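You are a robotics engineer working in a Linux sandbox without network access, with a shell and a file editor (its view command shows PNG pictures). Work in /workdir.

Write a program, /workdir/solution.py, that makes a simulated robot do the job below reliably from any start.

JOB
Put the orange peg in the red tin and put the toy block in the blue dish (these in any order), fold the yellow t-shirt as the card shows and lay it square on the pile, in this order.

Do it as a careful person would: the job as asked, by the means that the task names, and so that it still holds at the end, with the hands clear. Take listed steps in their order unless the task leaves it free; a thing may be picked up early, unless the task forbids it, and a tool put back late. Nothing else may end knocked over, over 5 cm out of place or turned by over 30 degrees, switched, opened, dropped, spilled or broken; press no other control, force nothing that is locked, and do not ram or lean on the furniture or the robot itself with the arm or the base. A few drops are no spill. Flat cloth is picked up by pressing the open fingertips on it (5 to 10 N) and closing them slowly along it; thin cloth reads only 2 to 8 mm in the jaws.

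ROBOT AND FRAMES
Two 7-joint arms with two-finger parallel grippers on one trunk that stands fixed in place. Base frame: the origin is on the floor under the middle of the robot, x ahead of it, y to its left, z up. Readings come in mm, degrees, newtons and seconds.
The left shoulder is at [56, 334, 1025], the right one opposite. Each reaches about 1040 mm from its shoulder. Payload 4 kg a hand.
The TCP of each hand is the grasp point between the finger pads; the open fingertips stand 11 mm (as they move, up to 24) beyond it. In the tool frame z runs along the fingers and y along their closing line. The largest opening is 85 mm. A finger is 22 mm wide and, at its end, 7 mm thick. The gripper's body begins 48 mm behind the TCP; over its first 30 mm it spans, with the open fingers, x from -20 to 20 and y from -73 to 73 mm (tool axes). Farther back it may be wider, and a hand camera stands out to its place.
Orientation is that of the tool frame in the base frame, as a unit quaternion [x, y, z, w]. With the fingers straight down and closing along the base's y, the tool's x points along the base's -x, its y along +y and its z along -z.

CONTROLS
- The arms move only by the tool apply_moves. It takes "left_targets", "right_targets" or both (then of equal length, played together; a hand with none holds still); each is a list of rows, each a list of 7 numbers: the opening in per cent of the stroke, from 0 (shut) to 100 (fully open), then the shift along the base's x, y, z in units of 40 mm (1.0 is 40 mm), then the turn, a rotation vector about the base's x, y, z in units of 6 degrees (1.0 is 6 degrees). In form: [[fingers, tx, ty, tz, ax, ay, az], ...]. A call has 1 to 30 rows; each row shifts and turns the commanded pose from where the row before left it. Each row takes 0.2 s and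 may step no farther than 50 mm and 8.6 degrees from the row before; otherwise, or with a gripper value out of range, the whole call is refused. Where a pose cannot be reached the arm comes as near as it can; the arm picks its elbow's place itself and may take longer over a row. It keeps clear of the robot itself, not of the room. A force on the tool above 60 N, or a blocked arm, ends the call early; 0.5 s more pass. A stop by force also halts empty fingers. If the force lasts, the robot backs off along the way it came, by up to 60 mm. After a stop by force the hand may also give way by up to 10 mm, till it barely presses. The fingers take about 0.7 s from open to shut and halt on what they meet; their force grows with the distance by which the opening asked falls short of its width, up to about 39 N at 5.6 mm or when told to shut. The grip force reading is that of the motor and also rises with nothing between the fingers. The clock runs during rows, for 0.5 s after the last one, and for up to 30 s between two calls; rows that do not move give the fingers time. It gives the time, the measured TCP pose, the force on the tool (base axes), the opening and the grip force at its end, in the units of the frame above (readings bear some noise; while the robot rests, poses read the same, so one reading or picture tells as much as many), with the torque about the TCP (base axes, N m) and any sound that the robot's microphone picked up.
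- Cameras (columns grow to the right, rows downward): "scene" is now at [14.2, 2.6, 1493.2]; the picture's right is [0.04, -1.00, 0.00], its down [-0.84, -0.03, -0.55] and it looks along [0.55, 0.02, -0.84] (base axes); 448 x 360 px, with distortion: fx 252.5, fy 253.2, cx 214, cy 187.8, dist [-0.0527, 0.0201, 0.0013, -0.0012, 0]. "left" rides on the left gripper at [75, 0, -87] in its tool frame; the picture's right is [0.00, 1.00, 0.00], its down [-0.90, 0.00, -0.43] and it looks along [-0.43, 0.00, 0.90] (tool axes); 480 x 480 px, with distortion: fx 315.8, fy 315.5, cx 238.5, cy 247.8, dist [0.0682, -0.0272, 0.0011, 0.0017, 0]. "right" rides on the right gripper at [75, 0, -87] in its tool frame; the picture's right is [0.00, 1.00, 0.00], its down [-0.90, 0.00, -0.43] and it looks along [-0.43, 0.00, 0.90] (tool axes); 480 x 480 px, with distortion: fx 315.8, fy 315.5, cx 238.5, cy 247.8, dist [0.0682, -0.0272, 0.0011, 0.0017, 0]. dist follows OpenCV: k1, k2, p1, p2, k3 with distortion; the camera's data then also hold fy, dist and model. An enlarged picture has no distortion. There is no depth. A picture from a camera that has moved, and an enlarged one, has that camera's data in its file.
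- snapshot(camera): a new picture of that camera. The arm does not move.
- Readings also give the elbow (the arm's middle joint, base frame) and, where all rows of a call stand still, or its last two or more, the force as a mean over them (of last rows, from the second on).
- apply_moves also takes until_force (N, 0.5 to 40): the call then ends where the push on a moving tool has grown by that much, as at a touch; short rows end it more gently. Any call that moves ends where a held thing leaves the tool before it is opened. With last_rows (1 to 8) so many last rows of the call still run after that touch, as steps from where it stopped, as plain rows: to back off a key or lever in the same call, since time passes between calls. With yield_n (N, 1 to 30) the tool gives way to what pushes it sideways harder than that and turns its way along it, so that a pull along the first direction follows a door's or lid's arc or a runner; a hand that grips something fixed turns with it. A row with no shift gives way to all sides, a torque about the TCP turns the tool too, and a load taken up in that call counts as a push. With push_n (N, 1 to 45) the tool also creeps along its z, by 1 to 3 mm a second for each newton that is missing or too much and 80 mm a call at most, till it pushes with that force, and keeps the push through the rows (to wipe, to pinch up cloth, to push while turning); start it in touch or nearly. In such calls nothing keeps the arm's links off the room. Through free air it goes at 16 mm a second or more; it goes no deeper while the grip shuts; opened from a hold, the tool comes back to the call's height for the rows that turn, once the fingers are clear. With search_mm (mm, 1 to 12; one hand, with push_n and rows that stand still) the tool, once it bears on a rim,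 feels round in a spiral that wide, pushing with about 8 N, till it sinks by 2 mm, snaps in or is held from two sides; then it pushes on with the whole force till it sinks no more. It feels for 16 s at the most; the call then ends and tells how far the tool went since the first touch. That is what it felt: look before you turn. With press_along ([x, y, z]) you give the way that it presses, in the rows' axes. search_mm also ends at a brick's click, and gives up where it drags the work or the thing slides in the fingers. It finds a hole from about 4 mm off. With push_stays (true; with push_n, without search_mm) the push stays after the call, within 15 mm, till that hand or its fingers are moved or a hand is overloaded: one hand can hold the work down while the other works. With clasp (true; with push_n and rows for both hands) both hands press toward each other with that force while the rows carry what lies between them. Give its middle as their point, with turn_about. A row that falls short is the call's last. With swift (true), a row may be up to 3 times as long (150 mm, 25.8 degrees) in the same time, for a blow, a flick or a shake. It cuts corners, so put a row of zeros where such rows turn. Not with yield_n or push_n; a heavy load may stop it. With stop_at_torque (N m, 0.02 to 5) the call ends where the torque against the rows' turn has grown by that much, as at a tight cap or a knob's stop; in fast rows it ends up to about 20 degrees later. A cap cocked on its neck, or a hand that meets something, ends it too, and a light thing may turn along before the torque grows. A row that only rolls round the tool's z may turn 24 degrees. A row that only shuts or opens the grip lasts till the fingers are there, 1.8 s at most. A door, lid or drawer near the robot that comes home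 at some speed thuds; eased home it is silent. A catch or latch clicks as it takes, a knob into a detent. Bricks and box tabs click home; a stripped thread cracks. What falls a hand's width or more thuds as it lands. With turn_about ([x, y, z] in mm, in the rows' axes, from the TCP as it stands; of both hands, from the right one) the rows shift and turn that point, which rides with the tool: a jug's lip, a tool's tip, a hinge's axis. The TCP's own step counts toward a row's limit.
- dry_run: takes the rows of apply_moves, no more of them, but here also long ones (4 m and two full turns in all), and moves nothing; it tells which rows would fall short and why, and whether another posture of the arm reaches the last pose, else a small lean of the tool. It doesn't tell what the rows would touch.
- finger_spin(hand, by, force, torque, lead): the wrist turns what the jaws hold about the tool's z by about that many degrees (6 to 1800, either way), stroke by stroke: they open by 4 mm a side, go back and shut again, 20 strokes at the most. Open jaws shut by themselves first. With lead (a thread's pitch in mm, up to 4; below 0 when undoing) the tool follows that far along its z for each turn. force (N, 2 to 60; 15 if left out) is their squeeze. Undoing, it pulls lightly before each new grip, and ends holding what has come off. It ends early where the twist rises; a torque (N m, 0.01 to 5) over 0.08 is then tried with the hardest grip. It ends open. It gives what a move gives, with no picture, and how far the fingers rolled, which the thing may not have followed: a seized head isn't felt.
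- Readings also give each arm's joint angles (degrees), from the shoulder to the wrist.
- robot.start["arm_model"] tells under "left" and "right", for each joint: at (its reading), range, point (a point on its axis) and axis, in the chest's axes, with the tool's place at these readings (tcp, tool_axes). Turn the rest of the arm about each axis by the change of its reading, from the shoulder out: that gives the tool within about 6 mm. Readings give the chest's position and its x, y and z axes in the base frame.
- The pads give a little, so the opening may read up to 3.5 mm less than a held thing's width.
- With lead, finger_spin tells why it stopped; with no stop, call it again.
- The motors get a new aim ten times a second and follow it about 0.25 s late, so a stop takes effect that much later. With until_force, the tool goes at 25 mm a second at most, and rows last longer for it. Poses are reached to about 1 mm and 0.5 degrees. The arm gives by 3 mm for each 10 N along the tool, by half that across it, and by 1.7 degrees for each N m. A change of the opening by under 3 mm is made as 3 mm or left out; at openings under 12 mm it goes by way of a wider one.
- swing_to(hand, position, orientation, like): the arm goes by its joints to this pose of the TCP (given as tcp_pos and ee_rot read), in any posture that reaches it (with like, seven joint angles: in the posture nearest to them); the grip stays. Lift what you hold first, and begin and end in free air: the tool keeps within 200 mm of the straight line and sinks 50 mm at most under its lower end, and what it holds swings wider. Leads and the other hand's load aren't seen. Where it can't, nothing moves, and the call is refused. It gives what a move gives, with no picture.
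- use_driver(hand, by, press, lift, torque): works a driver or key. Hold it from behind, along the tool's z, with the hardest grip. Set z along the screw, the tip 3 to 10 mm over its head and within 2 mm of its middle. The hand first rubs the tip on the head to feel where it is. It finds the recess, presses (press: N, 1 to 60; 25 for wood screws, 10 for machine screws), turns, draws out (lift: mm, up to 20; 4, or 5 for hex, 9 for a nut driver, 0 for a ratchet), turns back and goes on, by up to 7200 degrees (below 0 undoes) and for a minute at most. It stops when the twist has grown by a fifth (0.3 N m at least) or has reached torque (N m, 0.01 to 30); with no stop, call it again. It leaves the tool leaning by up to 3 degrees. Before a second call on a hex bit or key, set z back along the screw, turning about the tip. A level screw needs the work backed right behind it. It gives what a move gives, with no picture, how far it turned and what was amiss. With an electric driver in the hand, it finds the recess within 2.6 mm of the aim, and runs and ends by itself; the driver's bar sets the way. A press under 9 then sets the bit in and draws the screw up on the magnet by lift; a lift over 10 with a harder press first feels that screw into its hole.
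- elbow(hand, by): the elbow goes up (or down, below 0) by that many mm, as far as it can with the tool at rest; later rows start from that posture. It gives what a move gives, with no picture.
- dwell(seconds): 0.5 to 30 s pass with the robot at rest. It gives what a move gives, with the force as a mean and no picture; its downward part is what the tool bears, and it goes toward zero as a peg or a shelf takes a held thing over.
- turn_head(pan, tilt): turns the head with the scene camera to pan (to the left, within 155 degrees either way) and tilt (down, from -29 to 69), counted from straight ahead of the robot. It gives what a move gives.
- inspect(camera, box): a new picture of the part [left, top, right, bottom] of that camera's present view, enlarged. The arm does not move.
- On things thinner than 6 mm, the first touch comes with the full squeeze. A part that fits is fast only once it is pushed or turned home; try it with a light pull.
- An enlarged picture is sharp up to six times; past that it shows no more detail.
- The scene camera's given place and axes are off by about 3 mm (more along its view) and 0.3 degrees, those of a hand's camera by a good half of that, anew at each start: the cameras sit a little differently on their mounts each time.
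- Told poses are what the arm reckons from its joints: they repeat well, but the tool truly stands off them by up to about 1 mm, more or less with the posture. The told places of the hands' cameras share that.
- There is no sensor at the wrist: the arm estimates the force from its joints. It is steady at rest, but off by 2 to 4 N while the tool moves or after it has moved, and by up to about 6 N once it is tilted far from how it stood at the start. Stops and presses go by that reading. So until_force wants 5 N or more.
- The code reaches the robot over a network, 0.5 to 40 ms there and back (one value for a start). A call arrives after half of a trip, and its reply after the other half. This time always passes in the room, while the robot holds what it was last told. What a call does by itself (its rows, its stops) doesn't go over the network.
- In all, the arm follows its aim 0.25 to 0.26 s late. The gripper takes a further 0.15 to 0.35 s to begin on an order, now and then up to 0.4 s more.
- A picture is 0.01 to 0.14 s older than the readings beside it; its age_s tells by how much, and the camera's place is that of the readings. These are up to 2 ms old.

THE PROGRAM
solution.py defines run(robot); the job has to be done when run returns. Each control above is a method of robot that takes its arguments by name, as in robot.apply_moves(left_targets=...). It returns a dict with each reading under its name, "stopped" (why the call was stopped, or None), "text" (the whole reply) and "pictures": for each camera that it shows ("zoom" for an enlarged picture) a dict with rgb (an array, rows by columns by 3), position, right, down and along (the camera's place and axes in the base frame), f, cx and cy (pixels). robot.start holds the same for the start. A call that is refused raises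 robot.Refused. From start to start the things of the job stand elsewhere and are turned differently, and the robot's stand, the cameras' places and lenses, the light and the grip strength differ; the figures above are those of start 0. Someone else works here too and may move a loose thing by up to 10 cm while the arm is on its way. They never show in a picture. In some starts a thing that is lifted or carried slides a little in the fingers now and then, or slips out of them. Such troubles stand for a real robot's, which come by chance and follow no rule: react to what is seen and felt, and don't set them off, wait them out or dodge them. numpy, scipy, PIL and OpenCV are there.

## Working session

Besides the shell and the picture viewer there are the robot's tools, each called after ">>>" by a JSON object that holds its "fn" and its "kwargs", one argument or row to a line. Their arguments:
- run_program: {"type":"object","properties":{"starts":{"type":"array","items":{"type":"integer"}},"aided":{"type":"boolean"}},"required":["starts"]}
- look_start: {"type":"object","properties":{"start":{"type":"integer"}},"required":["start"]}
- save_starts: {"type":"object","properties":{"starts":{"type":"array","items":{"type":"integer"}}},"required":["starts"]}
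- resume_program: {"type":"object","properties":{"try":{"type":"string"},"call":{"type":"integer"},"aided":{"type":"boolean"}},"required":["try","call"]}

Start 0 reads:
t: 0.0
left_tcp_pos: [480.0, 327.3, 1016.7]
left_ee_rot: [0.0, 1.0, 0.0, 0.001]
left_ft_force: [0.0, 0.0, 0.0]
left_wrist_torque: [0.0, 0.0, 0.0]
left_gripper_width: 85.1
left_grip_force: 0.0
left_joint angles: [-41.5, 30.3, -65.7, 90.5, 28.1, 77.5, 152.6]
left_elbow: [209.0, 474.2, 1391.0]
right_tcp_pos: [436.8, -614.2, 995.9]
right_ee_rot: [0.001, 1.0, 0.0, 0.0]
right_ft_force: [0.0, 0.0, 0.0]
right_wrist_torque: [0.0, 0.0, 0.0]
right_gripper_width: 85.1
right_grip_force: 0.0
right_joint angles: [-41.0, 24.8, -5.7, 84.2, 2.5, 71.2, -145.1]
right_elbow: [189.0, -449.9, 1407.0]
chest position: [-0.2, 0.2, 1024.8]
chest axes: [[1.0, 0.0, 0.0], [0.0, 1.0, 0.0], [0.0, 0.0, 1.0]]
head pan, tilt: [2.1, 56.8]
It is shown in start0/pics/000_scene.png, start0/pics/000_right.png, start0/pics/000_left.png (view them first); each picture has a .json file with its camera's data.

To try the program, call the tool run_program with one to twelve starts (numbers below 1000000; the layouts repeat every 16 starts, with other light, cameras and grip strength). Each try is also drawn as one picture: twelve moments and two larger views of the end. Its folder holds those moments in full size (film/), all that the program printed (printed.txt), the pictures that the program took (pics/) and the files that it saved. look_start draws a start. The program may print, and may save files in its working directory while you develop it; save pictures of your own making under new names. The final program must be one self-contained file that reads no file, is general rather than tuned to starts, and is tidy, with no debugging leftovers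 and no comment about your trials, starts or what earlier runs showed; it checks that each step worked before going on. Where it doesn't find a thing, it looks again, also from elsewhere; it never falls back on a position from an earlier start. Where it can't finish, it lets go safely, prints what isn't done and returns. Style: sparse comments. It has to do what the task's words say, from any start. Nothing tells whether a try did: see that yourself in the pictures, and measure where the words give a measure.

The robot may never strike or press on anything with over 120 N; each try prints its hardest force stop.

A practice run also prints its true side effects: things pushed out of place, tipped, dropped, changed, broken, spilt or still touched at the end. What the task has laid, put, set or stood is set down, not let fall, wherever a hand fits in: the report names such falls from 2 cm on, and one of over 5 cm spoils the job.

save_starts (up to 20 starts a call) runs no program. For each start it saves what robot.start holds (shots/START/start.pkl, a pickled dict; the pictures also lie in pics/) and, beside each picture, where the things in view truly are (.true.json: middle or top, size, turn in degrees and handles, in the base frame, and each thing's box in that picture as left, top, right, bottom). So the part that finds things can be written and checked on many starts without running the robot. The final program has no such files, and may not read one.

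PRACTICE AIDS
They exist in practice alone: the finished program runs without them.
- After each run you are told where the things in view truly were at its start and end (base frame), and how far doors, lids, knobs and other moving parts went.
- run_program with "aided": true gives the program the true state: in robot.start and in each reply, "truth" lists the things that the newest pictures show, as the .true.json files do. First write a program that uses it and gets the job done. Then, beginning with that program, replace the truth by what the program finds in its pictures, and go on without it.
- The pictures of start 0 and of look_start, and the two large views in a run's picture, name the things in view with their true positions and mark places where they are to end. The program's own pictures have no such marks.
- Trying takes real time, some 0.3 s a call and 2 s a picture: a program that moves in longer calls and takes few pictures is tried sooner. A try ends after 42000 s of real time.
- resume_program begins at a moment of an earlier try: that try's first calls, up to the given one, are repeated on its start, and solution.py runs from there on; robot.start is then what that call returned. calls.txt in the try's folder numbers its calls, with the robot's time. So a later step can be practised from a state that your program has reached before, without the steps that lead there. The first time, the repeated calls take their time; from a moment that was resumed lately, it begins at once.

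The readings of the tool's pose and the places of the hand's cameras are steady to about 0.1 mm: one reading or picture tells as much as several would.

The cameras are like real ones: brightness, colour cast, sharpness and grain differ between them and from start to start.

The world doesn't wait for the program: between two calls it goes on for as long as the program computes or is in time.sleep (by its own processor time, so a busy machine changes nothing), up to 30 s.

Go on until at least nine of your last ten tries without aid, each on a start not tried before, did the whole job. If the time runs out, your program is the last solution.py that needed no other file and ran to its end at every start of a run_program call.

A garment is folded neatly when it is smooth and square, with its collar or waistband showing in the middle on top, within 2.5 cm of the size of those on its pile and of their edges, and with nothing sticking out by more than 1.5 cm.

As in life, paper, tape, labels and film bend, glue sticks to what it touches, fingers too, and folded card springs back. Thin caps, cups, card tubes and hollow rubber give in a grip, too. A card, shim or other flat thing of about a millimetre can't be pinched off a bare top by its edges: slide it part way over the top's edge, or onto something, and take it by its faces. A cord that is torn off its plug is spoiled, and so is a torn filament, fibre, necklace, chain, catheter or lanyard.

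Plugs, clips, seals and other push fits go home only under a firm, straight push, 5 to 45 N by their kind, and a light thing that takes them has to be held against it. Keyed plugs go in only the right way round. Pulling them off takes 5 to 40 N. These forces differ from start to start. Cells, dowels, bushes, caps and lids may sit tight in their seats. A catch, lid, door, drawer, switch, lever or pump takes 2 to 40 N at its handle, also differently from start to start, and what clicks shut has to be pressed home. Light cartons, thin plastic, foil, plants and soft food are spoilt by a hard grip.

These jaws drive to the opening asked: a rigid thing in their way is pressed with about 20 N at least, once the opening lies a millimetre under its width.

```bash
cd /workdir; ls -laR . | head -50; cat start0/pics/*.json; nproc; free -g; python3 -c "import cv2, scipy, numpy; print(cv2.__version__, scipy.__version__, numpy.__version__)"
```

```text
.:
total 16
drwxr-xr-x  4 agent agent 4096 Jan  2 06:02 .
drwxr-xr-x 22 root  root  4096 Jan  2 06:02 ..
drwxr-xr-x  2 agent agent 4096 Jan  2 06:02 pics
drwxr-xr-x  3 agent agent 4096 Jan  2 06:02 start0

./pics:
total 8
drwxr-xr-x 2 agent agent 4096 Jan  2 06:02 .
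drwxr-xr-x 4 agent agent 4096 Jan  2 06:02 ..

./start0:
total 12
drwxr-xr-x 3 agent agent 4096 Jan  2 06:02 .
drwxr-xr-x 4 agent agent 4096 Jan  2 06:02 ..
drwxr-xr-x 2 agent agent 4096 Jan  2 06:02 pics

./start0/pics:
total 860
drwxr-xr-x 2 agent agent   4096 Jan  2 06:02 .
drwxr-xr-x 3 agent agent   4096 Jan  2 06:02 ..
-rw-r--r-- 1 agent agent    271 Jan  1  1970 000_left.json
-rw-r--r-- 1 agent agent 332011 Jan  1  1970 000_left.png
-rw-r--r-- 1 agent agent    272 Jan  1  1970 000_right.json
-rw-r--r-- 1 agent agent 301123 Jan  1  1970 000_right.png
-rw-r--r-- 1 agent agent    272 Jan  1  1970 000_scene.json
-rw-r--r-- 1 agent agent 217976 Jan  1  1970 000_scene.png
{"position": [405.4, 328.8, 1103.9], "right": [-0.0019, 1.0, 0.0003], "down": [0.9016, 0.0016, 0.4325], "along": [0.4325, 0.0011, -0.9016], "f": 315.8, "cx": 238.5, "cy": 247.8, "fy": 315.5, "dist": [0.0682, -0.0272, 0.0011, 0.0017, 0], "model": "radial", "age_s": 0.037}{"position": [362.6, -613.7, 1084.1], "right": [-0.0009, 1.0, 0.0015], "down": [0.9023, 0.0001, 0.4311], "along": [0.4311, 0.0017, -0.9023], "f": 315.8, "cx": 238.5, "cy": 247.8, "fy": 315.5, "dist": [0.0682, -0.0272, 0.0011, 0.0017, 0], "model": "radial", "age_s": 0.048}{"position": [14.2, 2.6, 1493.2], "right": [0.0366, -0.9993, 0.0], "down": [-0.8358, -0.0306, -0.5482], "along": [0.5478, 0.0201, -0.8364], "f": 252.5, "cx": 214.0, "cy": 187.8, "fy": 253.2, "dist": [-0.0527, 0.0201, 0.0013, -0.0012, 0], "model": "radial", "age_s": 0.043}2
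               total        used        free      shared  buff/cache   available
Mem:               3           0           3           0           0           3
Swap:              0           0           0
4.12.0 1.16.1 2.3.5
```

View /workdir/start0/pics/000_scene.png

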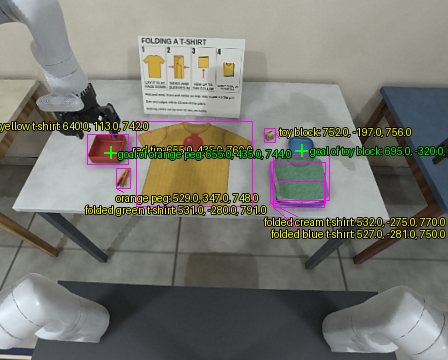

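View /workdir/start0/pics/000_right.png

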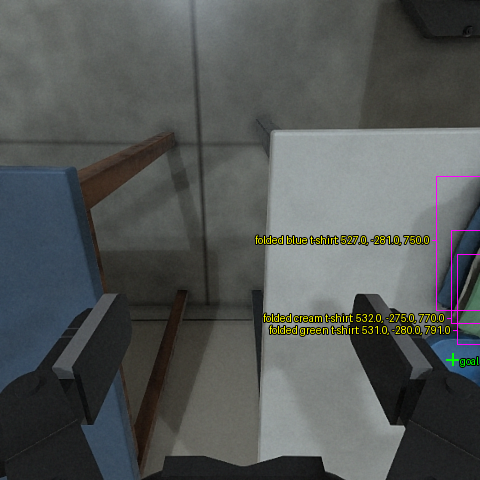

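View /workdir/start0/pics/000_left.png

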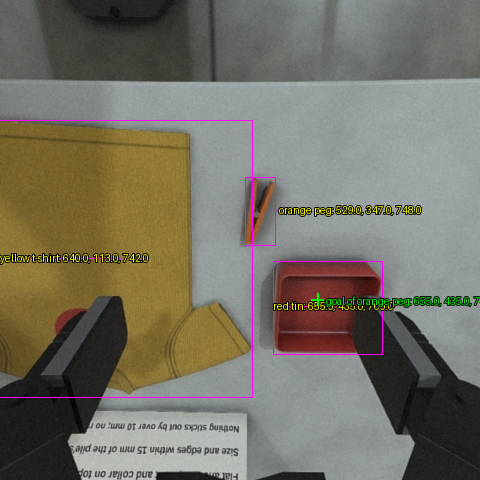

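>>> {"fn": "save_starts", "kwargs": {
  "starts": [0,1,2,3,4,5,6,7,8,9,10,11,12,13,14,15]
}}

```text
shots/0: start.pkl, pics/000_scene.true.json, pics/000_right.true.json, pics/000_left.true.json
shots/1: start.pkl, pics/000_scene.true.json, pics/000_right.true.json, pics/000_left.true.json
shots/2: start.pkl, pics/000_scene.true.json, pics/000_right.true.json, pics/000_left.true.json
shots/3: start.pkl, pics/000_scene.true.json, pics/000_right.true.json, pics/000_left.true.json
shots/4: start.pkl, pics/000_scene.true.json, pics/000_right.true.json, pics/000_left.true.json
shots/5: start.pkl, pics/000_scene.true.json, pics/000_right.true.json, pics/000_left.true.json
shots/6: start.pkl, pics/000_scene.true.json, pics/000_right.true.json, pics/000_left.true.json
shots/7: start.pkl, pics/000_scene.true.json, pics/000_right.true.json, pics/000_left.true.json
shots/8: start.pkl, pics/000_scene.true.json, pics/000_right.true.json, pics/000_left.true.json
shots/9: start.pkl, pics/000_scene.true.json, pics/000_right.true.json, pics/000_left.true.json
shots/10: start.pkl, pics/000_scene.true.json, pics/000_right.true.json, pics/000_left.true.json
shots/11: start.pkl, pics/000_scene.true.json, pics/000_right.true.json, pics/000_left.true.json
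shots/12: start.pkl, pics/000_scene.true.json, pics/000_right.true.json, pics/000_left.true.json
shots/13: start.pkl, pics/000_scene.true.json, pics/000_right.true.json, pics/000_left.true.json
shots/14: start.pkl, pics/000_scene.true.json, pics/000_right.true.json, pics/000_left.true.json
shots/15: start.pkl, pics/000_scene.true.json, pics/000_right.true.json, pics/000_left.true.json
```

```bash
cd /workdir; ls shots/0/pics; cat shots/0/pics/000_scene.true.json; echo; python3 -c "
import pickle
d=pickle.load(open('shots/0/start.pkl','rb'))
for k,v in d.items():
    if k=='pictures':
        for c,p in v.items(): print(c,{a:(b if a!='rgb' else b.shape) for a,b in p.items()})
    else: print(k,':',v)
"
python3 -c "
import cv2,numpy as np
ims=[cv2.imread(f'shots/{i}/pics/000_scene.png') for i in range(16)]
print([i.shape for i in ims])
for k in range(4):
  m=np.vstack([np.hstack([cv2.resize(ims[k*4+2*r+c][:280],None,fx=2,fy=2,interpolation=cv2.INTER_CUBIC) for c in range(2)]) for r in range(2)])
  cv2.imwrite(f'/tmp/m{k}.png',m)
"
```

```text
000_left.json
000_left.png
000_left.true.json
000_right.json
000_right.png
000_right.true.json
000_scene.json
000_scene.png
000_scene.true.json
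{"time_s": 0.0, "things": [{"name": "orange peg", "centre": [529.0, 347.0, 748.0], "size": [76.0, 24.0, 17.0], "yaw": -12.0, "tilt": 0, "foot_top_z": [740.0, 757.0], "box": [116, 168, 130, 188]}, {"name": "red tin", "top": [655.0, 435.0, 744.0], "size": [110.0, 110.0], "yaw": -90.0}, {"name": "toy block", "centre": [752.0, -197.0, 756.0], "size": [32.0, 32.0, 32.0], "yaw": -147.0, "tilt": 0, "foot_top_z": [740.0, 772.0], "box": [264, 128, 275, 142]}, {"name": "blue dish", "top": [695.0, -320.0, 744.0], "size": [90.0, 90.0], "yaw": -90.0}, {"name": "yellow t-shirt", "centre": [640.0, 113.0, 742.0], "corners": [[753.0, 337.0, 743.0], [443.0, 274.0, 742.0], [427.0, -27.0, 742.0], [729.0, -122.0, 743.0]], "top_z": 749.0, "own_corners": [[443.0, 274.0, 742.0], [427.0, -27.0, 742.0], [729.0, -122.0, 743.0], [753.0, 337.0, 743.0]], "lies_open": 1.0, "neck": [820.0, 103.0, 742.0], "box": [136, 121, 252, 206]}, {"name": "red tin", "centre": [655.0, 435.0, 760.0], "size": [120.0, 120.0, 40.0], "yaw": -90.0, "tilt": 0, "foot_top_z": [740.0, 780.0], "box": [87, 134, 128, 164]}, {"name": "folded green t-shirt", "centre": [531.0, -280.0, 791.0], "size": [180.0, 199.0, 20.0], "yaw": -90.0, "tilt": 0, "foot_top_z": [781.0, 801.0], "box": [273, 154, 329, 200]}, {"name": "folded cream t-shirt", "centre": [532.0, -275.0, 770.0], "size": [180.0, 199.0, 20.0], "yaw": -89.0, "tilt": 0, "foot_top_z": [758.0, 783.0], "box": [270, 162, 325, 203]}, {"name": "folded blue t-shirt", "centre": [527.0, -281.0, 750.0], "size": [180.0, 199.0, 20.0], "yaw": -91.0, "tilt": 0, "foot_top_z": [737.0, 762.0], "box": [273, 181, 324, 207]}]}
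stopped : None
text : t: 0.0
left_tcp_pos: [480.0, 327.3, 1016.7]
left_ee_rot: [0.0, 1.0, 0.0, 0.001]
left_ft_force: [0.0, 0.0, 0.0]
left_wrist_torque: [0.0, 0.0, 0.0]
left_gripper_width: 85.1
left_grip_force: 0.0
left_joint angles: [-41.5, 30.3, -65.7, 90.5, 28.1, 77.5, 152.6]
left_elbow: [209.0, 474.2, 1391.0]
right_tcp_pos: [436.8, -614.2, 995.9]
right_ee_rot: [0.001, 1.0, 0.0, 0.0]
right_ft_force: [0.0, 0.0, 0.0]
right_wrist_torque: [0.0, 0.0, 0.0]
right_gripper_width: 85.1
right_grip_force: 0.0
right_joint angles: [-41.0, 24.8, -5.7, 84.2, 2.5, 71.2, -145.1]
right_elbow: [189.0, -449.9, 1407.0]
chest position: [-0.2, 0.2, 1024.8]
chest axes: [[1.0, 0.0, 0.0], [0.0, 1.0, 0.0], [0.0, 0.0, 1.0]]
head pan, tilt: [2.1, 56.8]
t : 0.0
left_tcp_pos : [480.0, 327.3, 1016.7]
left_ee_rot : [0.0, 1.0, 0.0, 0.001]
left_ft_force : [0.0, 0.0, 0.0]
left_wrist_torque : [0.0, 0.0, 0.0]
left_gripper_width : 85.1
left_grip_force : 0.0
left_joint angles : [-41.5, 30.3, -65.7, 90.5, 28.1, 77.5, 152.6]
left_elbow : [209.0, 474.2, 1391.0]
right_tcp_pos : [436.8, -614.2, 995.9]
right_ee_rot : [0.001, 1.0, 0.0, 0.0]
right_ft_force : [0.0, 0.0, 0.0]
right_wrist_torque : [0.0, 0.0, 0.0]
right_gripper_width : 85.1
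right_grip_force : 0.0
right_joint angles : [-41.0, 24.8, -5.7, 84.2, 2.5, 71.2, -145.1]
right_elbow : [189.0, -449.9, 1407.0]
chest position : [-0.2, 0.2, 1024.8]
chest axes : [[1.0, 0.0, 0.0], [0.0, 1.0, 0.0], [0.0, 0.0, 1.0]]
head pan, tilt : [2.1, 56.8]
scene {'position': array([  14.2,    2.6, 1493.2]), 'right': array([ 0.0366, -0.9993,  0.    ]), 'down': array([-0.8358, -0.0306, -0.5482]), 'along': array([ 0.5478,  0.0201, -0.8364]), 'f': 252.5, 'cx': 214.0, 'cy': 187.8, 'fy': 253.2, 'dist': array([-0.0527,  0.0201,  0.0013, -0.0012,  0.    ]), 'model': 'radial', 'age_s': 0.043, 'rgb': (360, 448, 3)}
right {'position': array([ 362.6, -613.7, 1084.1]), 'right': array([-9.0e-04,  1.0e+00,  1.5e-03]), 'down': array([9.023e-01, 1.000e-04, 4.311e-01]), 'along': array([ 0.4311,  0.0017, -0.9023]), 'f': 315.8, 'cx': 238.5, 'cy': 247.8, 'fy': 315.5, 'dist': array([ 0.0682, -0.0272,  0.0011,  0.0017,  0.    ]), 'model': 'radial', 'age_s': 0.048, 'rgb': (480, 480, 3)}
left {'position': array([ 405.4,  328.8, 1103.9]), 'right': array([-1.9e-03,  1.0e+00,  3.0e-04]), 'down': array([0.9016, 0.0016, 0.4325]), 'along': array([ 0.4325,  0.0011, -0.9016]), 'f': 315.8, 'cx': 238.5, 'cy': 247.8, 'fy': 315.5, 'dist': array([ 0.0682, -0.0272,  0.0011,  0.0017,  0.    ]), 'model': 'radial', 'age_s': 0.037, 'rgb': (480, 480, 3)}
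arm_model : {'left': {'at': [-41.52, 30.32, -65.66, 90.48, 28.11, 77.5, 152.6], 'range': [[-175.0, 175.0], [-126.0, 126.0], [-175.0, 175.0], [2.0, 145.0], [-175.0, 175.0], [-117.0, 117.0], [-175.0, 175.0]], 'point': [[60.0, 330.0, -128.4], [56.4, 334.0, 0.0], [131.7, 409.2, 181.6], [209.3, 474.3, 366.1], [388.0, 375.4, 324.2], [479.7, 327.7, 301.4], [479.9, 327.4, 133.9]], 'axis': [[0.0, 0.0, -1.0], [-0.6629, 0.7487, 0.0], [0.378, 0.3346, 0.8632], [0.3157, 0.8299, -0.46], [0.8671, -0.4492, -0.2153], [0.46, 0.8879, 0.0001], [0.0011, -0.0005, -1.0]], 'slides': [False, False, False, False, False, False, False], 'tcp': [480.0, 327.4, -8.1], 'tool_axes': [[-1.0, -0.0003, -0.0011], [-0.0003, 1.0, -0.0005], [0.0011, -0.0005, -1.0]]}, 'right': {'at': [-41.0, 24.83, -5.71, 84.17, 2.52, 71.17, -145.08], 'range': [[-175.0, 175.0], [-126.0, 126.0], [-175.0, 175.0], [2.0, 145.0], [-175.0, 175.0], [-117.0, 117.0], [-175.0, 175.0]], 'point': [[60.0, -330.0, -128.4], [56.5, -334.1, 0.0], [119.0, -396.8, 190.9], [189.4, -449.6, 382.1], [354.7, -557.5, 315.0], [436.9, -614.9, 280.7], [436.9, -614.6, 113.2]], 'axis': [[0.0, 0.0, 1.0], [0.656, 0.7547, 0.0], [-0.3169, 0.2755, -0.9076], [0.5846, 0.8103, 0.0418], [-0.7752, 0.5426, 0.3235], [0.5735, 0.8192, 0.0002], [0.0005, -0.0006, 1.0]], 'slides': [False, False, False, False, False, False, False], 'tcp': [436.8, -614.5, -28.8], 'tool_axes': [[-1.0, 0.0012, 0.0005], [0.0012, 1.0, 0.0006], [-0.0005, 0.0006, -1.0]]}}
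[(360, 448, 3), (360, 448, 3), (360, 448, 3), (360, 448, 3), (360, 448, 3), (360, 448, 3), (360, 448, 3), (360, 448, 3), (360, 448, 3), (360, 448, 3), (360, 448, 3), (360, 448, 3), (360, 448, 3), (360, 448, 3), (360, 448, 3), (360, 448, 3)]
```

View /tmp/m0.png

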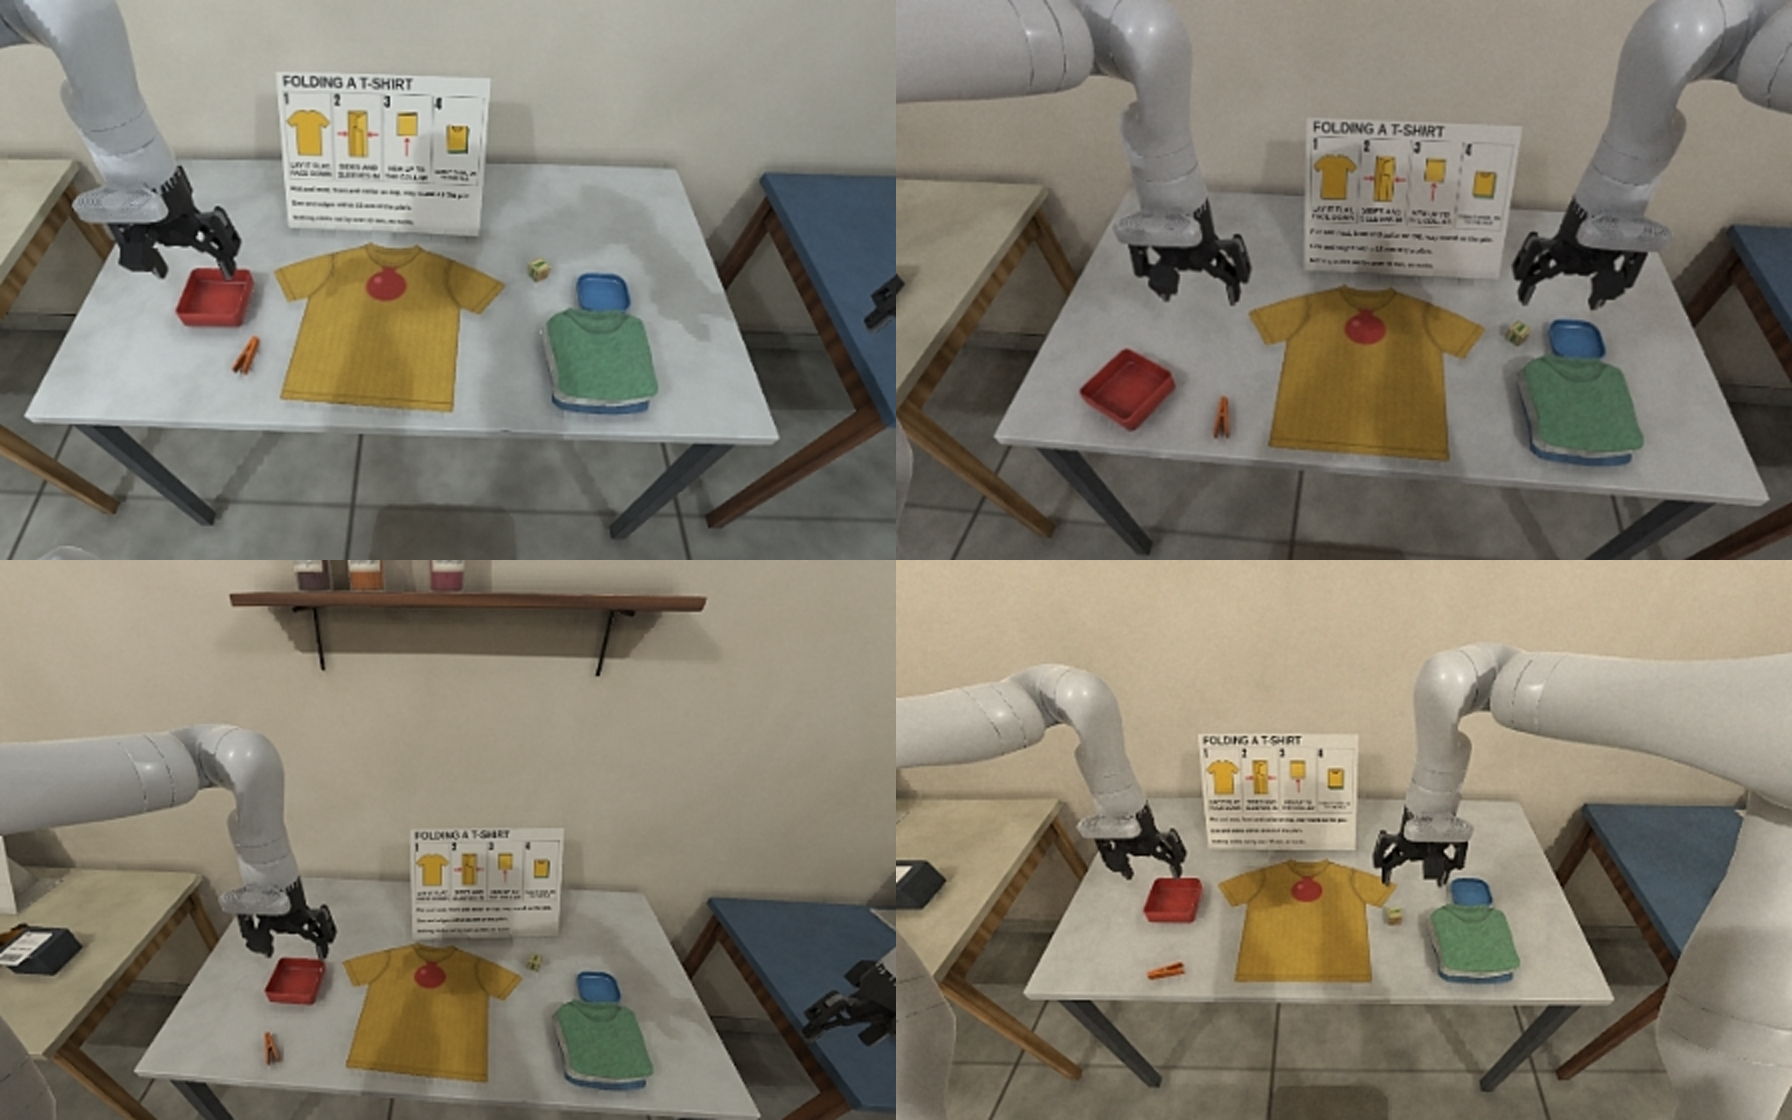

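```bash
cd /workdir; python3 -c "
import json,pickle
for i in range(16):
    d=json.load(open(f'shots/{i}/pics/000_scene.true.json'))
    s=pickle.load(open(f'shots/{i}/start.pkl','rb'))
    print('---',i,s['left_tcp_pos'],s['right_tcp_pos'],s['head pan, tilt'],s['chest position'])
    for t in d['things']:
        if 'top' in t: continue
        print('   ',t['name'],t['centre'],t.get('size'),t.get('yaw'),t.get('corners',''),t.get('neck',''),t.get('foot_top_z',''))
"
cat > solution.py <<'E'
import numpy as np
def run(robot):
    r=robot.inspect(camera='scene',box=[130,30,250,125])
    print(r['text'])
    print({k:v for k,v in r['pictures']['zoom'].items() if k!='rgb'}, r['pictures']['zoom']['rgb'].shape)
    r=robot.inspect(camera='scene',box=[130,110,260,215])
    r=robot.inspect(camera='scene',box=[255,120,345,215])
    r=robot.inspect(camera='scene',box=[80,120,160,200])
    r=robot.inspect(camera='scene',box=[70,100,350,220])
    print({k:v for k,v in r['pictures']['zoom'].items() if k!='rgb'}, r['pictures']['zoom']['rgb'].shape)
    r=robot.apply_moves(left_targets=[[100,0,0,0.2,0,0,0]])
    print(r['text']); print(r.keys(), r['pictures'].keys())
E
```

```text
--- 0 [480.0, 327.3, 1016.7] [436.8, -614.2, 995.9] [2.1, 56.8] [-0.2, 0.2, 1024.8]
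    orange peg [529.0, 347.0, 748.0] [76.0, 24.0, 17.0] -12.0   [740.0, 757.0]
    toy block [752.0, -197.0, 756.0] [32.0, 32.0, 32.0] -147.0   [740.0, 772.0]
    yellow t-shirt [640.0, 113.0, 742.0] None None [[753.0, 337.0, 743.0], [443.0, 274.0, 742.0], [427.0, -27.0, 742.0], [729.0, -122.0, 743.0]] [820.0, 103.0, 742.0] 
    red tin [655.0, 435.0, 760.0] [120.0, 120.0, 40.0] -90.0   [740.0, 780.0]
    folded green t-shirt [531.0, -280.0, 791.0] [180.0, 199.0, 20.0] -90.0   [781.0, 801.0]
    folded cream t-shirt [532.0, -275.0, 770.0] [180.0, 199.0, 20.0] -89.0   [758.0, 783.0]
    folded blue t-shirt [527.0, -281.0, 750.0] [180.0, 199.0, 20.0] -91.0   [737.0, 762.0]
--- 1 [495.7, 221.6, 1013.9] [524.3, -258.9, 1022.8] [5.2, 53.3] [-0.0, 0.0, 1024.8]
    orange peg [466.0, 226.0, 748.0] [76.0, 24.0, 17.0] 7.0   [740.0, 757.0]
    toy block [700.0, -307.0, 756.0] [32.0, 32.0, 32.0] -131.0   [740.0, 772.0]
    yellow t-shirt [625.0, -10.0, 742.0] None None [[726.0, -240.0, 743.0], [726.0, 220.0, 743.0], [420.0, 141.0, 742.0], [420.0, -161.0, 743.0]] [805.0, -10.0, 742.0] 
    folded green t-shirt [531.0, -380.0, 791.0] [180.0, 199.0, 20.0] -90.0   [781.0, 801.0]
    folded cream t-shirt [532.0, -375.0, 770.0] [180.0, 199.0, 20.0] -89.0   [758.0, 783.0]
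    folded blue t-shirt [527.0, -381.0, 750.0] [180.0, 199.0, 20.0] -91.0   [737.0, 762.0]
    red tin [501.0, 402.0, 760.0] [120.0, 120.0, 40.0] -116.0   [740.0, 780.0]
    blue dish [695.0, -420.0, 750.0] [100.0, 100.0, 20.0] -90.0   [740.0, 760.0]
--- 2 [475.4, 263.3, 1051.3] [423.5, -631.5, 980.0] [4.4, 42.6] [0.0, -0.1, 1024.8]
    orange peg [471.0, 389.0, 748.0] [76.0, 24.0, 17.0] 29.0   [740.0, 757.0]
    toy block [770.0, -219.0, 756.0] [32.0, 32.0, 32.0] -109.0   [740.0, 772.0]
    yellow t-shirt [641.0, 57.0, 742.0] None None [[751.0, 283.0, 743.0], [442.0, 216.0, 742.0], [430.0, -85.0, 742.0], [732.0, -177.0, 743.0]] [821.0, 50.0, 742.0] 
    red tin [655.0, 385.0, 760.0] [120.0, 120.0, 40.0] -90.0   [740.0, 780.0]
    folded green t-shirt [531.0, -330.0, 791.0] [180.0, 199.0, 20.0] -90.0   [781.0, 801.0]
    folded cream t-shirt [532.0, -325.0, 770.0] [180.0, 199.0, 20.0] -89.0   [758.0, 783.0]
    folded blue t-shirt [527.0, -331.0, 750.0] [180.0, 199.0, 20.0] -91.0   [737.0, 762.0]
    blue dish [695.0, -370.0, 750.0] [100.0, 100.0, 20.0] -90.0   [740.0, 760.0]
--- 3 [571.6, 331.4, 979.0] [522.7, -147.3, 1015.7] [0.6, 52.2] [0.3, 0.2, 1025.0]
    orange peg [500.0, 358.0, 748.0] [76.0, 24.0, 17.0] 108.0   [740.0, 757.0]
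    toy block [663.0, -162.0, 756.0] [32.0, 32.0, 32.0] 6.0   [740.0, 772.0]
    yellow t-shirt [688.0, 54.0, 742.0] None None [[790.0, -176.0, 743.0], [787.0, 285.0, 743.0], [482.0, 203.0, 742.0], [484.0, -98.0, 743.0]] [868.0, 55.0, 742.0] 
    red tin [705.0, 385.0, 760.0] [120.0, 120.0, 40.0] -90.0   [740.0, 780.0]
    folded green t-shirt [580.0, -330.0, 791.0] [180.0, 199.0, 20.0] -90.0   [781.0, 801.0]
    folded cream t-shirt [582.0, -325.0, 770.0] [180.0, 199.0, 20.0] -89.0   [758.0, 783.0]
    folded blue t-shirt [577.0, -331.0, 750.0] [180.0, 199.0, 20.0] -91.0   [737.0, 762.0]
    blue dish [745.0, -370.0, 750.0] [100.0, 100.0, 20.0] -90.0   [740.0, 760.0]
--- 4 [479.5, 256.5, 1018.4] [432.1, -157.7, 1058.5] [1.1, 47.5] [-0.1, 0.1, 1024.8]
    orange peg [518.0, 287.0, 748.0] [76.0, 24.0, 17.0] 12.0   [740.0, 757.0]
    toy block [693.0, -256.0, 756.0] [32.0, 32.0, 32.0] 173.0   [740.0, 772.0]
    yellow t-shirt [616.0, 59.0, 742.0] None None [[725.0, -167.0, 743.0], [709.0, 293.0, 743.0], [406.0, 203.0, 742.0], [416.0, -98.0, 742.0]] [796.0, 65.0, 742.0] 
    folded green t-shirt [531.0, -330.0, 791.0] [180.0, 199.0, 20.0] -90.0   [781.0, 801.0]
    red tin [655.0, 385.0, 760.0] [120.0, 120.0, 40.0] -90.0   [740.0, 780.0]
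    folded cream t-shirt [532.0, -325.0, 770.0] [180.0, 199.0, 20.0] -89.0   [758.0, 783.0]
    folded blue t-shirt [527.0, -331.0, 750.0] [180.0, 199.0, 20.0] -91.0   [737.0, 762.0]
--- 5 [483.5, 248.1, 988.9] [516.8, -168.4, 1001.5] [2.7, 60.7] [0.1, 0.1, 1024.7]
    orange peg [545.0, 478.0, 748.0] [76.0, 24.0, 17.0] -103.0   [740.0, 757.0]
    toy block [713.0, -223.0, 756.0] [32.0, 32.0, 32.0] 2.0   [740.0, 772.0]
    yellow t-shirt [629.0, 51.0, 742.0] None None [[748.0, 272.0, 743.0], [437.0, 217.0, 742.0], [412.0, -83.0, 742.0], [711.0, -187.0, 743.0]] [808.0, 36.0, 742.0] 
    folded green t-shirt [530.0, -330.0, 791.0] [180.0, 199.0, 20.0] -90.0   [781.0, 801.0]
    folded cream t-shirt [532.0, -325.0, 770.0] [180.0, 199.0, 20.0] -89.0   [758.0, 783.0]
    folded blue t-shirt [527.0, -331.0, 750.0] [180.0, 199.0, 20.0] -91.0   [737.0, 762.0]
    red tin [655.0, 385.0, 760.0] [120.0, 120.0, 40.0] -90.0   [740.0, 780.0]
    blue dish [695.0, -370.0, 750.0] [100.0, 100.0, 20.0] -90.0   [740.0, 760.0]
--- 6 [483.7, 248.2, 1036.4] [486.0, -243.5, 1002.3] [2.2, 55.2] [-0.0, -0.1, 1024.7]
    orange peg [560.0, 444.0, 748.0] [76.0, 24.0, 17.0] 9.0   [740.0, 757.0]
    toy block [776.0, -267.0, 756.0] [32.0, 32.0, 32.0] 148.0   [740.0, 772.0]
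    yellow t-shirt [625.0, -10.0, 742.0] None None [[726.0, -240.0, 743.0], [726.0, 220.0, 743.0], [420.0, 141.0, 742.0], [420.0, -161.0, 743.0]] [805.0, -10.0, 742.0] 
    folded green t-shirt [530.0, -380.0, 791.0] [180.0, 199.0, 20.0] -90.0   [781.0, 801.0]
    folded cream t-shirt [532.0, -375.0, 770.0] [180.0, 199.0, 20.0] -89.0   [758.0, 783.0]
    folded blue t-shirt [527.0, -381.0, 750.0] [180.0, 199.0, 20.0] -91.0   [737.0, 762.0]
    red tin [655.0, 335.0, 760.0] [120.0, 120.0, 40.0] -90.0   [740.0, 780.0]
    blue dish [695.0, -420.0, 750.0] [100.0, 100.0, 20.0] -90.0   [740.0, 760.0]
--- 7 [504.6, 201.2, 1038.3] [513.6, -178.4, 1018.5] [2.6, 48.6] [0.1, 0.1, 1024.8]
    orange peg [493.0, 303.0, 748.0] [76.0, 24.0, 17.0] -118.0   [740.0, 757.0]
    toy block [586.0, -161.0, 756.0] [32.0, 32.0, 32.0] 158.0   [740.0, 772.0]
    yellow t-shirt [625.0, 40.0, 742.0] None None [[726.0, -190.0, 743.0], [726.0, 270.0, 743.0], [420.0, 191.0, 742.0], [420.0, -111.0, 743.0]] [805.0, 40.0, 742.0] 
    folded green t-shirt [530.0, -330.0, 791.0] [180.0, 199.0, 20.0] -90.0   [781.0, 801.0]
    folded cream t-shirt [532.0, -325.0, 770.0] [180.0, 199.0, 20.0] -89.0   [758.0, 783.0]
    folded blue t-shirt [527.0, -331.0, 750.0] [180.0, 199.0, 20.0] -91.0   [737.0, 762.0]
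    red tin [614.0, 363.0, 760.0] [120.0, 120.0, 40.0] 75.0   [740.0, 780.0]
    blue dish [695.0, -370.0, 750.0] [100.0, 100.0, 20.0] -90.0   [740.0, 760.0]
--- 8 [500.9, 211.6, 996.7] [391.3, -668.8, 1010.8] [4.9, 43.4] [-0.1, 0.1, 1024.9]
    orange peg [476.0, 276.0, 748.0] [76.0, 24.0, 17.0] -175.0   [740.0, 757.0]
    toy block [749.0, -312.0, 756.0] [32.0, 32.0, 32.0] 1.0   [740.0, 772.0]
    yellow t-shirt [625.0, -10.0, 742.0] None None [[726.0, -240.0, 743.0], [726.0, 220.0, 743.0], [420.0, 141.0, 742.0], [420.0, -161.0, 743.0]] [805.0, -10.0, 742.0] 
    red tin [655.0, 335.0, 760.0] [120.0, 120.0, 40.0] -90.0   [740.0, 780.0]
    folded green t-shirt [531.0, -380.0, 791.0] [180.0, 199.0, 20.0] -90.0   [781.0, 801.0]
    folded cream t-shirt [532.0, -375.0, 770.0] [180.0, 199.0, 20.0] -89.0   [758.0, 783.0]
    folded blue t-shirt [527.0, -381.0, 750.0] [180.0, 199.0, 20.0] -91.0   [737.0, 762.0]
--- 9 [529.0, 125.6, 1001.8] [359.0, -693.5, 1018.7] [-5.7, 46.5] [-0.0, 0.0, 1024.7]
    orange peg [451.0, 206.0, 748.0] [76.0, 24.0, 17.0] -103.0   [740.0, 757.0]
    toy block [728.0, -354.0, 756.0] [32.0, 32.0, 32.0] 131.0   [740.0, 772.0]
    yellow t-shirt [626.0, -39.0, 742.0] None None [[732.0, -267.0, 743.0], [722.0, 193.0, 743.0], [418.0, 107.0, 742.0], [424.0, -194.0, 742.0]] [806.0, -35.0, 742.0] 
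    red tin [655.0, 285.0, 760.0] [120.0, 120.0, 40.0] -90.0   [740.0, 780.0]
    folded green t-shirt [530.0, -430.0, 791.0] [180.0, 199.0, 20.0] -90.0   [781.0, 801.0]
    folded cream t-shirt [532.0, -425.0, 770.0] [180.0, 199.0, 20.0] -89.0   [758.0, 783.0]
    folded blue t-shirt [527.0, -431.0, 750.0] [180.0, 199.0, 20.0] -91.0   [737.0, 762.0]
--- 10 [442.5, 123.5, 1041.8] [499.6, -311.1, 995.4] [-7.9, 49.3] [0.0, 0.1, 1024.8]
    orange peg [478.0, 402.0, 748.0] [76.0, 24.0, 17.0] 177.0   [740.0, 757.0]
    toy block [766.0, -326.0, 756.0] [32.0, 32.0, 32.0] 104.0   [740.0, 772.0]
    yellow t-shirt [639.0, -38.0, 742.0] None None [[735.0, -270.0, 743.0], [744.0, 190.0, 743.0], [437.0, 116.0, 742.0], [431.0, -185.0, 742.0]] [819.0, -42.0, 742.0] 
    folded green t-shirt [530.0, -430.0, 791.0] [180.0, 199.0, 20.0] -90.0   [781.0, 801.0]
    folded cream t-shirt [532.0, -425.0, 770.0] [180.0, 199.0, 20.0] -89.0   [758.0, 783.0]
    folded blue t-shirt [527.0, -431.0, 750.0] [180.0, 199.0, 20.0] -91.0   [737.0, 762.0]
    blue dish [695.0, -470.0, 750.0] [100.0, 100.0, 20.0] -90.0   [740.0, 760.0]
    red tin [655.0, 285.0, 760.0] [120.0, 120.0, 40.0] -90.0   [740.0, 780.0]
--- 11 [457.2, 294.3, 1059.2] [505.2, -199.9, 995.7] [7.5, 57.8] [-0.1, 0.1, 1024.8]
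    orange peg [473.0, 322.0, 748.0] [76.0, 24.0, 17.0] -24.0   [740.0, 757.0]
    toy block [561.0, -155.0, 756.0] [32.0, 32.0, 32.0] -71.0   [740.0, 772.0]
    yellow t-shirt [625.0, 40.0, 742.0] None None [[726.0, -190.0, 743.0], [726.0, 270.0, 743.0], [420.0, 191.0, 742.0], [420.0, -111.0, 743.0]] [805.0, 40.0, 742.0] 
    folded green t-shirt [531.0, -330.0, 791.0] [180.0, 199.0, 20.0] -90.0   [781.0, 801.0]
    folded cream t-shirt [532.0, -325.0, 770.0] [180.0, 199.0, 20.0] -89.0   [758.0, 783.0]
    folded blue t-shirt [527.0, -331.0, 750.0] [180.0, 199.0, 20.0] -91.0   [737.0, 762.0]
    blue dish [770.0, -289.0, 750.0] [100.0, 100.0, 20.0] 100.0   [740.0, 760.0]
    red tin [655.0, 385.0, 760.0] [120.0, 120.0, 40.0] -90.0   [740.0, 780.0]
--- 12 [535.9, 326.1, 988.7] [423.7, -631.7, 984.0] [6.1, 43.0] [-0.1, -0.0, 1024.8]
    orange peg [522.0, 347.0, 748.0] [76.0, 24.0, 17.0] -69.0   [740.0, 757.0]
    toy block [722.0, -219.0, 756.0] [32.0, 32.0, 32.0] 92.0   [740.0, 772.0]
    yellow t-shirt [624.0, 67.0, 742.0] None None [[730.0, -161.0, 743.0], [720.0, 299.0, 743.0], [416.0, 213.0, 742.0], [422.0, -88.0, 742.0]] [804.0, 71.0, 742.0] 
    red tin [655.0, 385.0, 760.0] [120.0, 120.0, 40.0] -90.0   [740.0, 780.0]
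    folded green t-shirt [546.0, -338.0, 791.0] [180.0, 199.0, 20.0] -86.0   [781.0, 801.0]
    folded cream t-shirt [546.0, -330.0, 770.0] [180.0, 199.0, 20.0] -85.0   [758.0, 783.0]
    folded blue t-shirt [542.0, -338.0, 750.0] [180.0, 199.0, 20.0] -87.0   [737.0, 762.0]
--- 13 [535.2, 326.6, 973.6] [446.9, -110.9, 1052.7] [9.4, 44.5] [-0.1, 0.1, 1024.8]
    orange peg [599.0, 328.0, 748.0] [76.0, 24.0, 17.0] 24.0   [740.0, 757.0]
    toy block [725.0, -205.0, 756.0] [32.0, 32.0, 32.0] 108.0   [740.0, 772.0]
    yellow t-shirt [625.0, 90.0, 742.0] None None [[726.0, -140.0, 743.0], [726.0, 320.0, 743.0], [420.0, 241.0, 742.0], [420.0, -61.0, 743.0]] [805.0, 90.0, 742.0] 
    red tin [568.0, 482.0, 760.0] [120.0, 120.0, 40.0] -106.0   [740.0, 780.0]
    folded green t-shirt [531.0, -280.0, 791.0] [180.0, 199.0, 20.0] -90.0   [781.0, 801.0]
    folded cream t-shirt [532.0, -275.0, 770.0] [180.0, 199.0, 20.0] -89.0   [758.0, 783.0]
    folded blue t-shirt [527.0, -281.0, 750.0] [180.0, 199.0, 20.0] -91.0   [737.0, 762.0]
    blue dish [695.0, -320.0, 750.0] [100.0, 100.0, 20.0] -90.0   [740.0, 760.0]
--- 14 [487.2, 241.9, 1053.7] [524.0, -143.6, 1003.4] [3.8, 53.4] [0.1, 0.1, 1024.8]
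    orange peg [550.0, 394.0, 748.0] [76.0, 24.0, 17.0] -68.0   [740.0, 757.0]
    toy block [727.0, -188.0, 756.0] [32.0, 32.0, 32.0] 77.0   [740.0, 772.0]
    yellow t-shirt [622.0, 119.0, 742.0] None None [[726.0, -110.0, 743.0], [720.0, 350.0, 743.0], [415.0, 267.0, 742.0], [419.0, -34.0, 742.0]] [802.0, 121.0, 742.0] 
    folded green t-shirt [530.0, -280.0, 791.0] [180.0, 199.0, 20.0] -90.0   [781.0, 801.0]
    folded cream t-shirt [532.0, -275.0, 770.0] [180.0, 199.0, 20.0] -89.0   [758.0, 783.0]
    folded blue t-shirt [527.0, -281.0, 750.0] [180.0, 199.0, 20.0] -91.0   [737.0, 762.0]
    blue dish [695.0, -320.0, 750.0] [100.0, 100.0, 20.0] -90.0   [740.0, 760.0]
    red tin [655.0, 435.0, 760.0] [120.0, 120.0, 40.0] -90.0   [740.0, 780.0]
--- 15 [492.0, 230.5, 979.8] [425.0, -631.9, 982.3] [0.8, 53.9] [-0.1, 0.1, 1024.6]
    orange peg [517.0, 438.0, 748.0] [76.0, 24.0, 17.0] 131.0   [740.0, 757.0]
    toy block [728.0, -273.0, 756.0] [32.0, 32.0, 32.0] -43.0   [740.0, 772.0]
    yellow t-shirt [633.0, 57.0, 742.0] None None [[752.0, 279.0, 743.0], [441.0, 224.0, 742.0], [416.0, -76.0, 742.0], [714.0, -180.0, 743.0]] [812.0, 43.0, 742.0] 
    red tin [655.0, 385.0, 760.0] [120.0, 120.0, 40.0] -90.0   [740.0, 780.0]
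    folded green t-shirt [530.0, -330.0, 791.0] [180.0, 199.0, 20.0] -90.0   [781.0, 801.0]
    folded cream t-shirt [532.0, -325.0, 770.0] [180.0, 199.0, 20.0] -89.0   [758.0, 783.0]
    folded blue t-shirt [527.0, -331.0, 750.0] [180.0, 199.0, 20.0] -91.0   [737.0, 762.0]
    blue dish [695.0, -370.0, 750.0] [100.0, 100.0, 20.0] -90.0   [740.0, 760.0]
```

>>> {"fn": "run_program", "kwargs": {
  "starts": [0]
}}

```text
start 0: the program ran to its end; ended at 1 s after 6 calls; force stops 0; side effects: none; picture: runs/002_start0/film.png
truly, at the start (base frame, mm): orange peg middle [529.0, 347.0, 748.0], turned -12.0 degrees; red tin top [655.0, 435.0, 744.0], turned -90.0 degrees; toy block middle [752.0, -197.0, 756.0], turned -147.0 degrees; blue dish top [695.0, -320.0, 744.0], turned -90.0 degrees; yellow t-shirt middle [640.0, 113.0, 742.0], its own corners (two of the hem, then the upper outer ends) [[443.0, 274.0, 742.0], [427.0, -27.0, 742.0], [729.0, -122.0, 743.0], [753.0, 337.0, 743.0]], the middle of its top edge [820.0, 103.0, 742.0], 100% lying open; red tin middle [655.0, 435.0, 760.0], turned -90.0 degrees; folded green t-shirt middle [531.0, -280.0, 791.0], turned -90.0 degrees; folded cream t-shirt middle [532.0, -275.0, 770.0], turned -89.0 degrees; folded blue t-shirt middle [527.0, -281.0, 750.0], turned -91.0 degrees
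truly, at the end (base frame, mm): orange peg middle [529.0, 347.0, 748.0], turned -12.0 degrees; red tin top [655.0, 435.0, 744.0], turned -90.0 degrees; toy block middle [752.0, -197.0, 756.0], turned -147.0 degrees; blue dish top [695.0, -320.0, 744.0], turned -90.0 degrees; yellow t-shirt middle [640.0, 113.0, 742.0], its own corners (two of the hem, then the upper outer ends) [[443.0, 274.0, 742.0], [427.0, -27.0, 742.0], [729.0, -122.0, 743.0], [753.0, 337.0, 743.0]], the middle of its top edge [820.0, 103.0, 742.0], 100% lying open; red tin middle [655.0, 435.0, 760.0], turned -90.0 degrees; folded green t-shirt middle [531.0, -280.0, 791.0], turned -90.0 degrees; folded cream t-shirt middle [532.0, -275.0, 770.0], turned -89.0 degrees; folded blue t-shirt middle [527.0, -281.0, 750.0], turned -91.0 degrees
3.64 times; it has an f, cx and cy of its own
{'position': array([  14.2,    2.6, 1493.2]), 'right': array([ 0.0366, -0.9993,  0.    ]), 'down': array([-0.8358, -0.0306, -0.5482]), 'along': array([ 0.5478,  0.0201, -0.8364]), 'f': 920.2, 'cx': 313.0, 'cy': 587.7, 'age_s': 0.049} (358, 448, 3)
{'position': array([  14.2,    2.6, 1493.2]), 'right': array([ 0.0366, -0.9993,  0.    ]), 'down': array([-0.8358, -0.0306, -0.5482]), 'along': array([ 0.5478,  0.0201, -0.8364]), 'f': 395.8, 'cx': 229.9, 'cy': 223.8, 'age_s': 0.049} (358, 448, 3)
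t: 0.9
left_tcp_pos: [479.9, 327.7, 1025.1]
left_ee_rot: [0.0, 1.0, 0.0, 0.001]
left_ft_force: [-0.1, 0.9, -1.8]
left_wrist_torque: [-0.22, 0.03, -0.13]
left_gripper_width: 85.1
left_grip_force: 0.1
left_joint angles: [-41.7, 29.9, -66.0, 89.4, 27.6, 78.7, 153.1]
left_elbow: [207.2, 472.9, 1393.0]
right_tcp_pos: [436.8, -614.2, 995.9]
right_ee_rot: [0.001, 1.0, 0.0, 0.0]
right_ft_force: [0.0, 0.0, 0.0]
right_wrist_torque: [0.01, 0.0, 0.01]
right_gripper_width: 85.1
right_grip_force: 0.1
right_joint angles: [-41.0, 24.8, -5.7, 84.2, 2.5, 71.2, -145.1]
right_elbow: [189.0, -449.9, 1407.0]
left joints allow a turn about the tool's z of: [60.0, -360.0]
chest position: [-0.2, 0.2, 1024.8]
chest axes: [[1.0, 0.0, 0.0], [0.0, 1.0, 0.0], [0.0, 0.0, 1.0]]
head pan, tilt: [2.1, 56.8]
dict_keys(['stopped', 'text', 't', 'left_tcp_pos', 'left_ee_rot', 'left_ft_force', 'left_wrist_torque', 'left_gripper_width', 'left_grip_force', 'left_joint angles', 'left_elbow', 'right_tcp_pos', 'right_ee_rot', 'right_ft_force', 'right_wrist_torque', 'right_gripper_width', 'right_grip_force', 'right_joint angles', 'right_elbow', "left joints allow a turn about the tool's z of", 'chest position', 'chest axes', 'head pan, tilt', 'pictures']) dict_keys([])
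```

```bash
cd /workdir; ls -R runs | head -50; cat runs/002_start0/calls.txt; python3 -c "
import cv2,numpy as np,glob
fs=sorted(glob.glob('runs/002_start0/pics/*zoom*.png'))
print(fs)
ims=[cv2.resize(cv2.imread(f),None,fx=2,fy=2,interpolation=cv2.INTER_CUBIC) for f in fs[:4]]
H=max(i.shape[0] for i in ims);W=max(i.shape[1] for i in ims)
ims=[cv2.copyMakeBorder(i,0,H-i.shape[0],0,W-i.shape[1],0) for i in ims]
cv2.imwrite('/tmp/a.png',np.vstack([np.hstack(ims[:2]),np.hstack(ims[2:])]))
"
```

```text
runs:
002_start0

runs/002_start0:
calls.txt
film
film.png
pics
printed.txt
solution.py

runs/002_start0/film:
00_0s.png
01_0s.png
02_0s.png
03_0s.png
04_0s.png
05_0s.png
06_1s.png
07_1s.png
08_1s.png
09_1s.png
10_1s.png
11_1s.png

runs/002_start0/pics:
000_left.json
000_left.png
000_right.json
000_right.png
000_scene.json
000_scene.png
001_zoom.json
001_zoom.png
002_zoom.json
002_zoom.png
003_zoom.json
003_zoom.png
004_zoom.json
004_zoom.png
005_zoom.json
005_zoom.png
1 0.0 s inspect
2 0.1 s inspect
3 0.1 s inspect
4 0.1 s inspect
5 0.1 s inspect
6 0.9 s apply_moves
['runs/002_start0/pics/001_zoom.png', 'runs/002_start0/pics/002_zoom.png', 'runs/002_start0/pics/003_zoom.png', 'runs/002_start0/pics/004_zoom.png', 'runs/002_start0/pics/005_zoom.png']
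```

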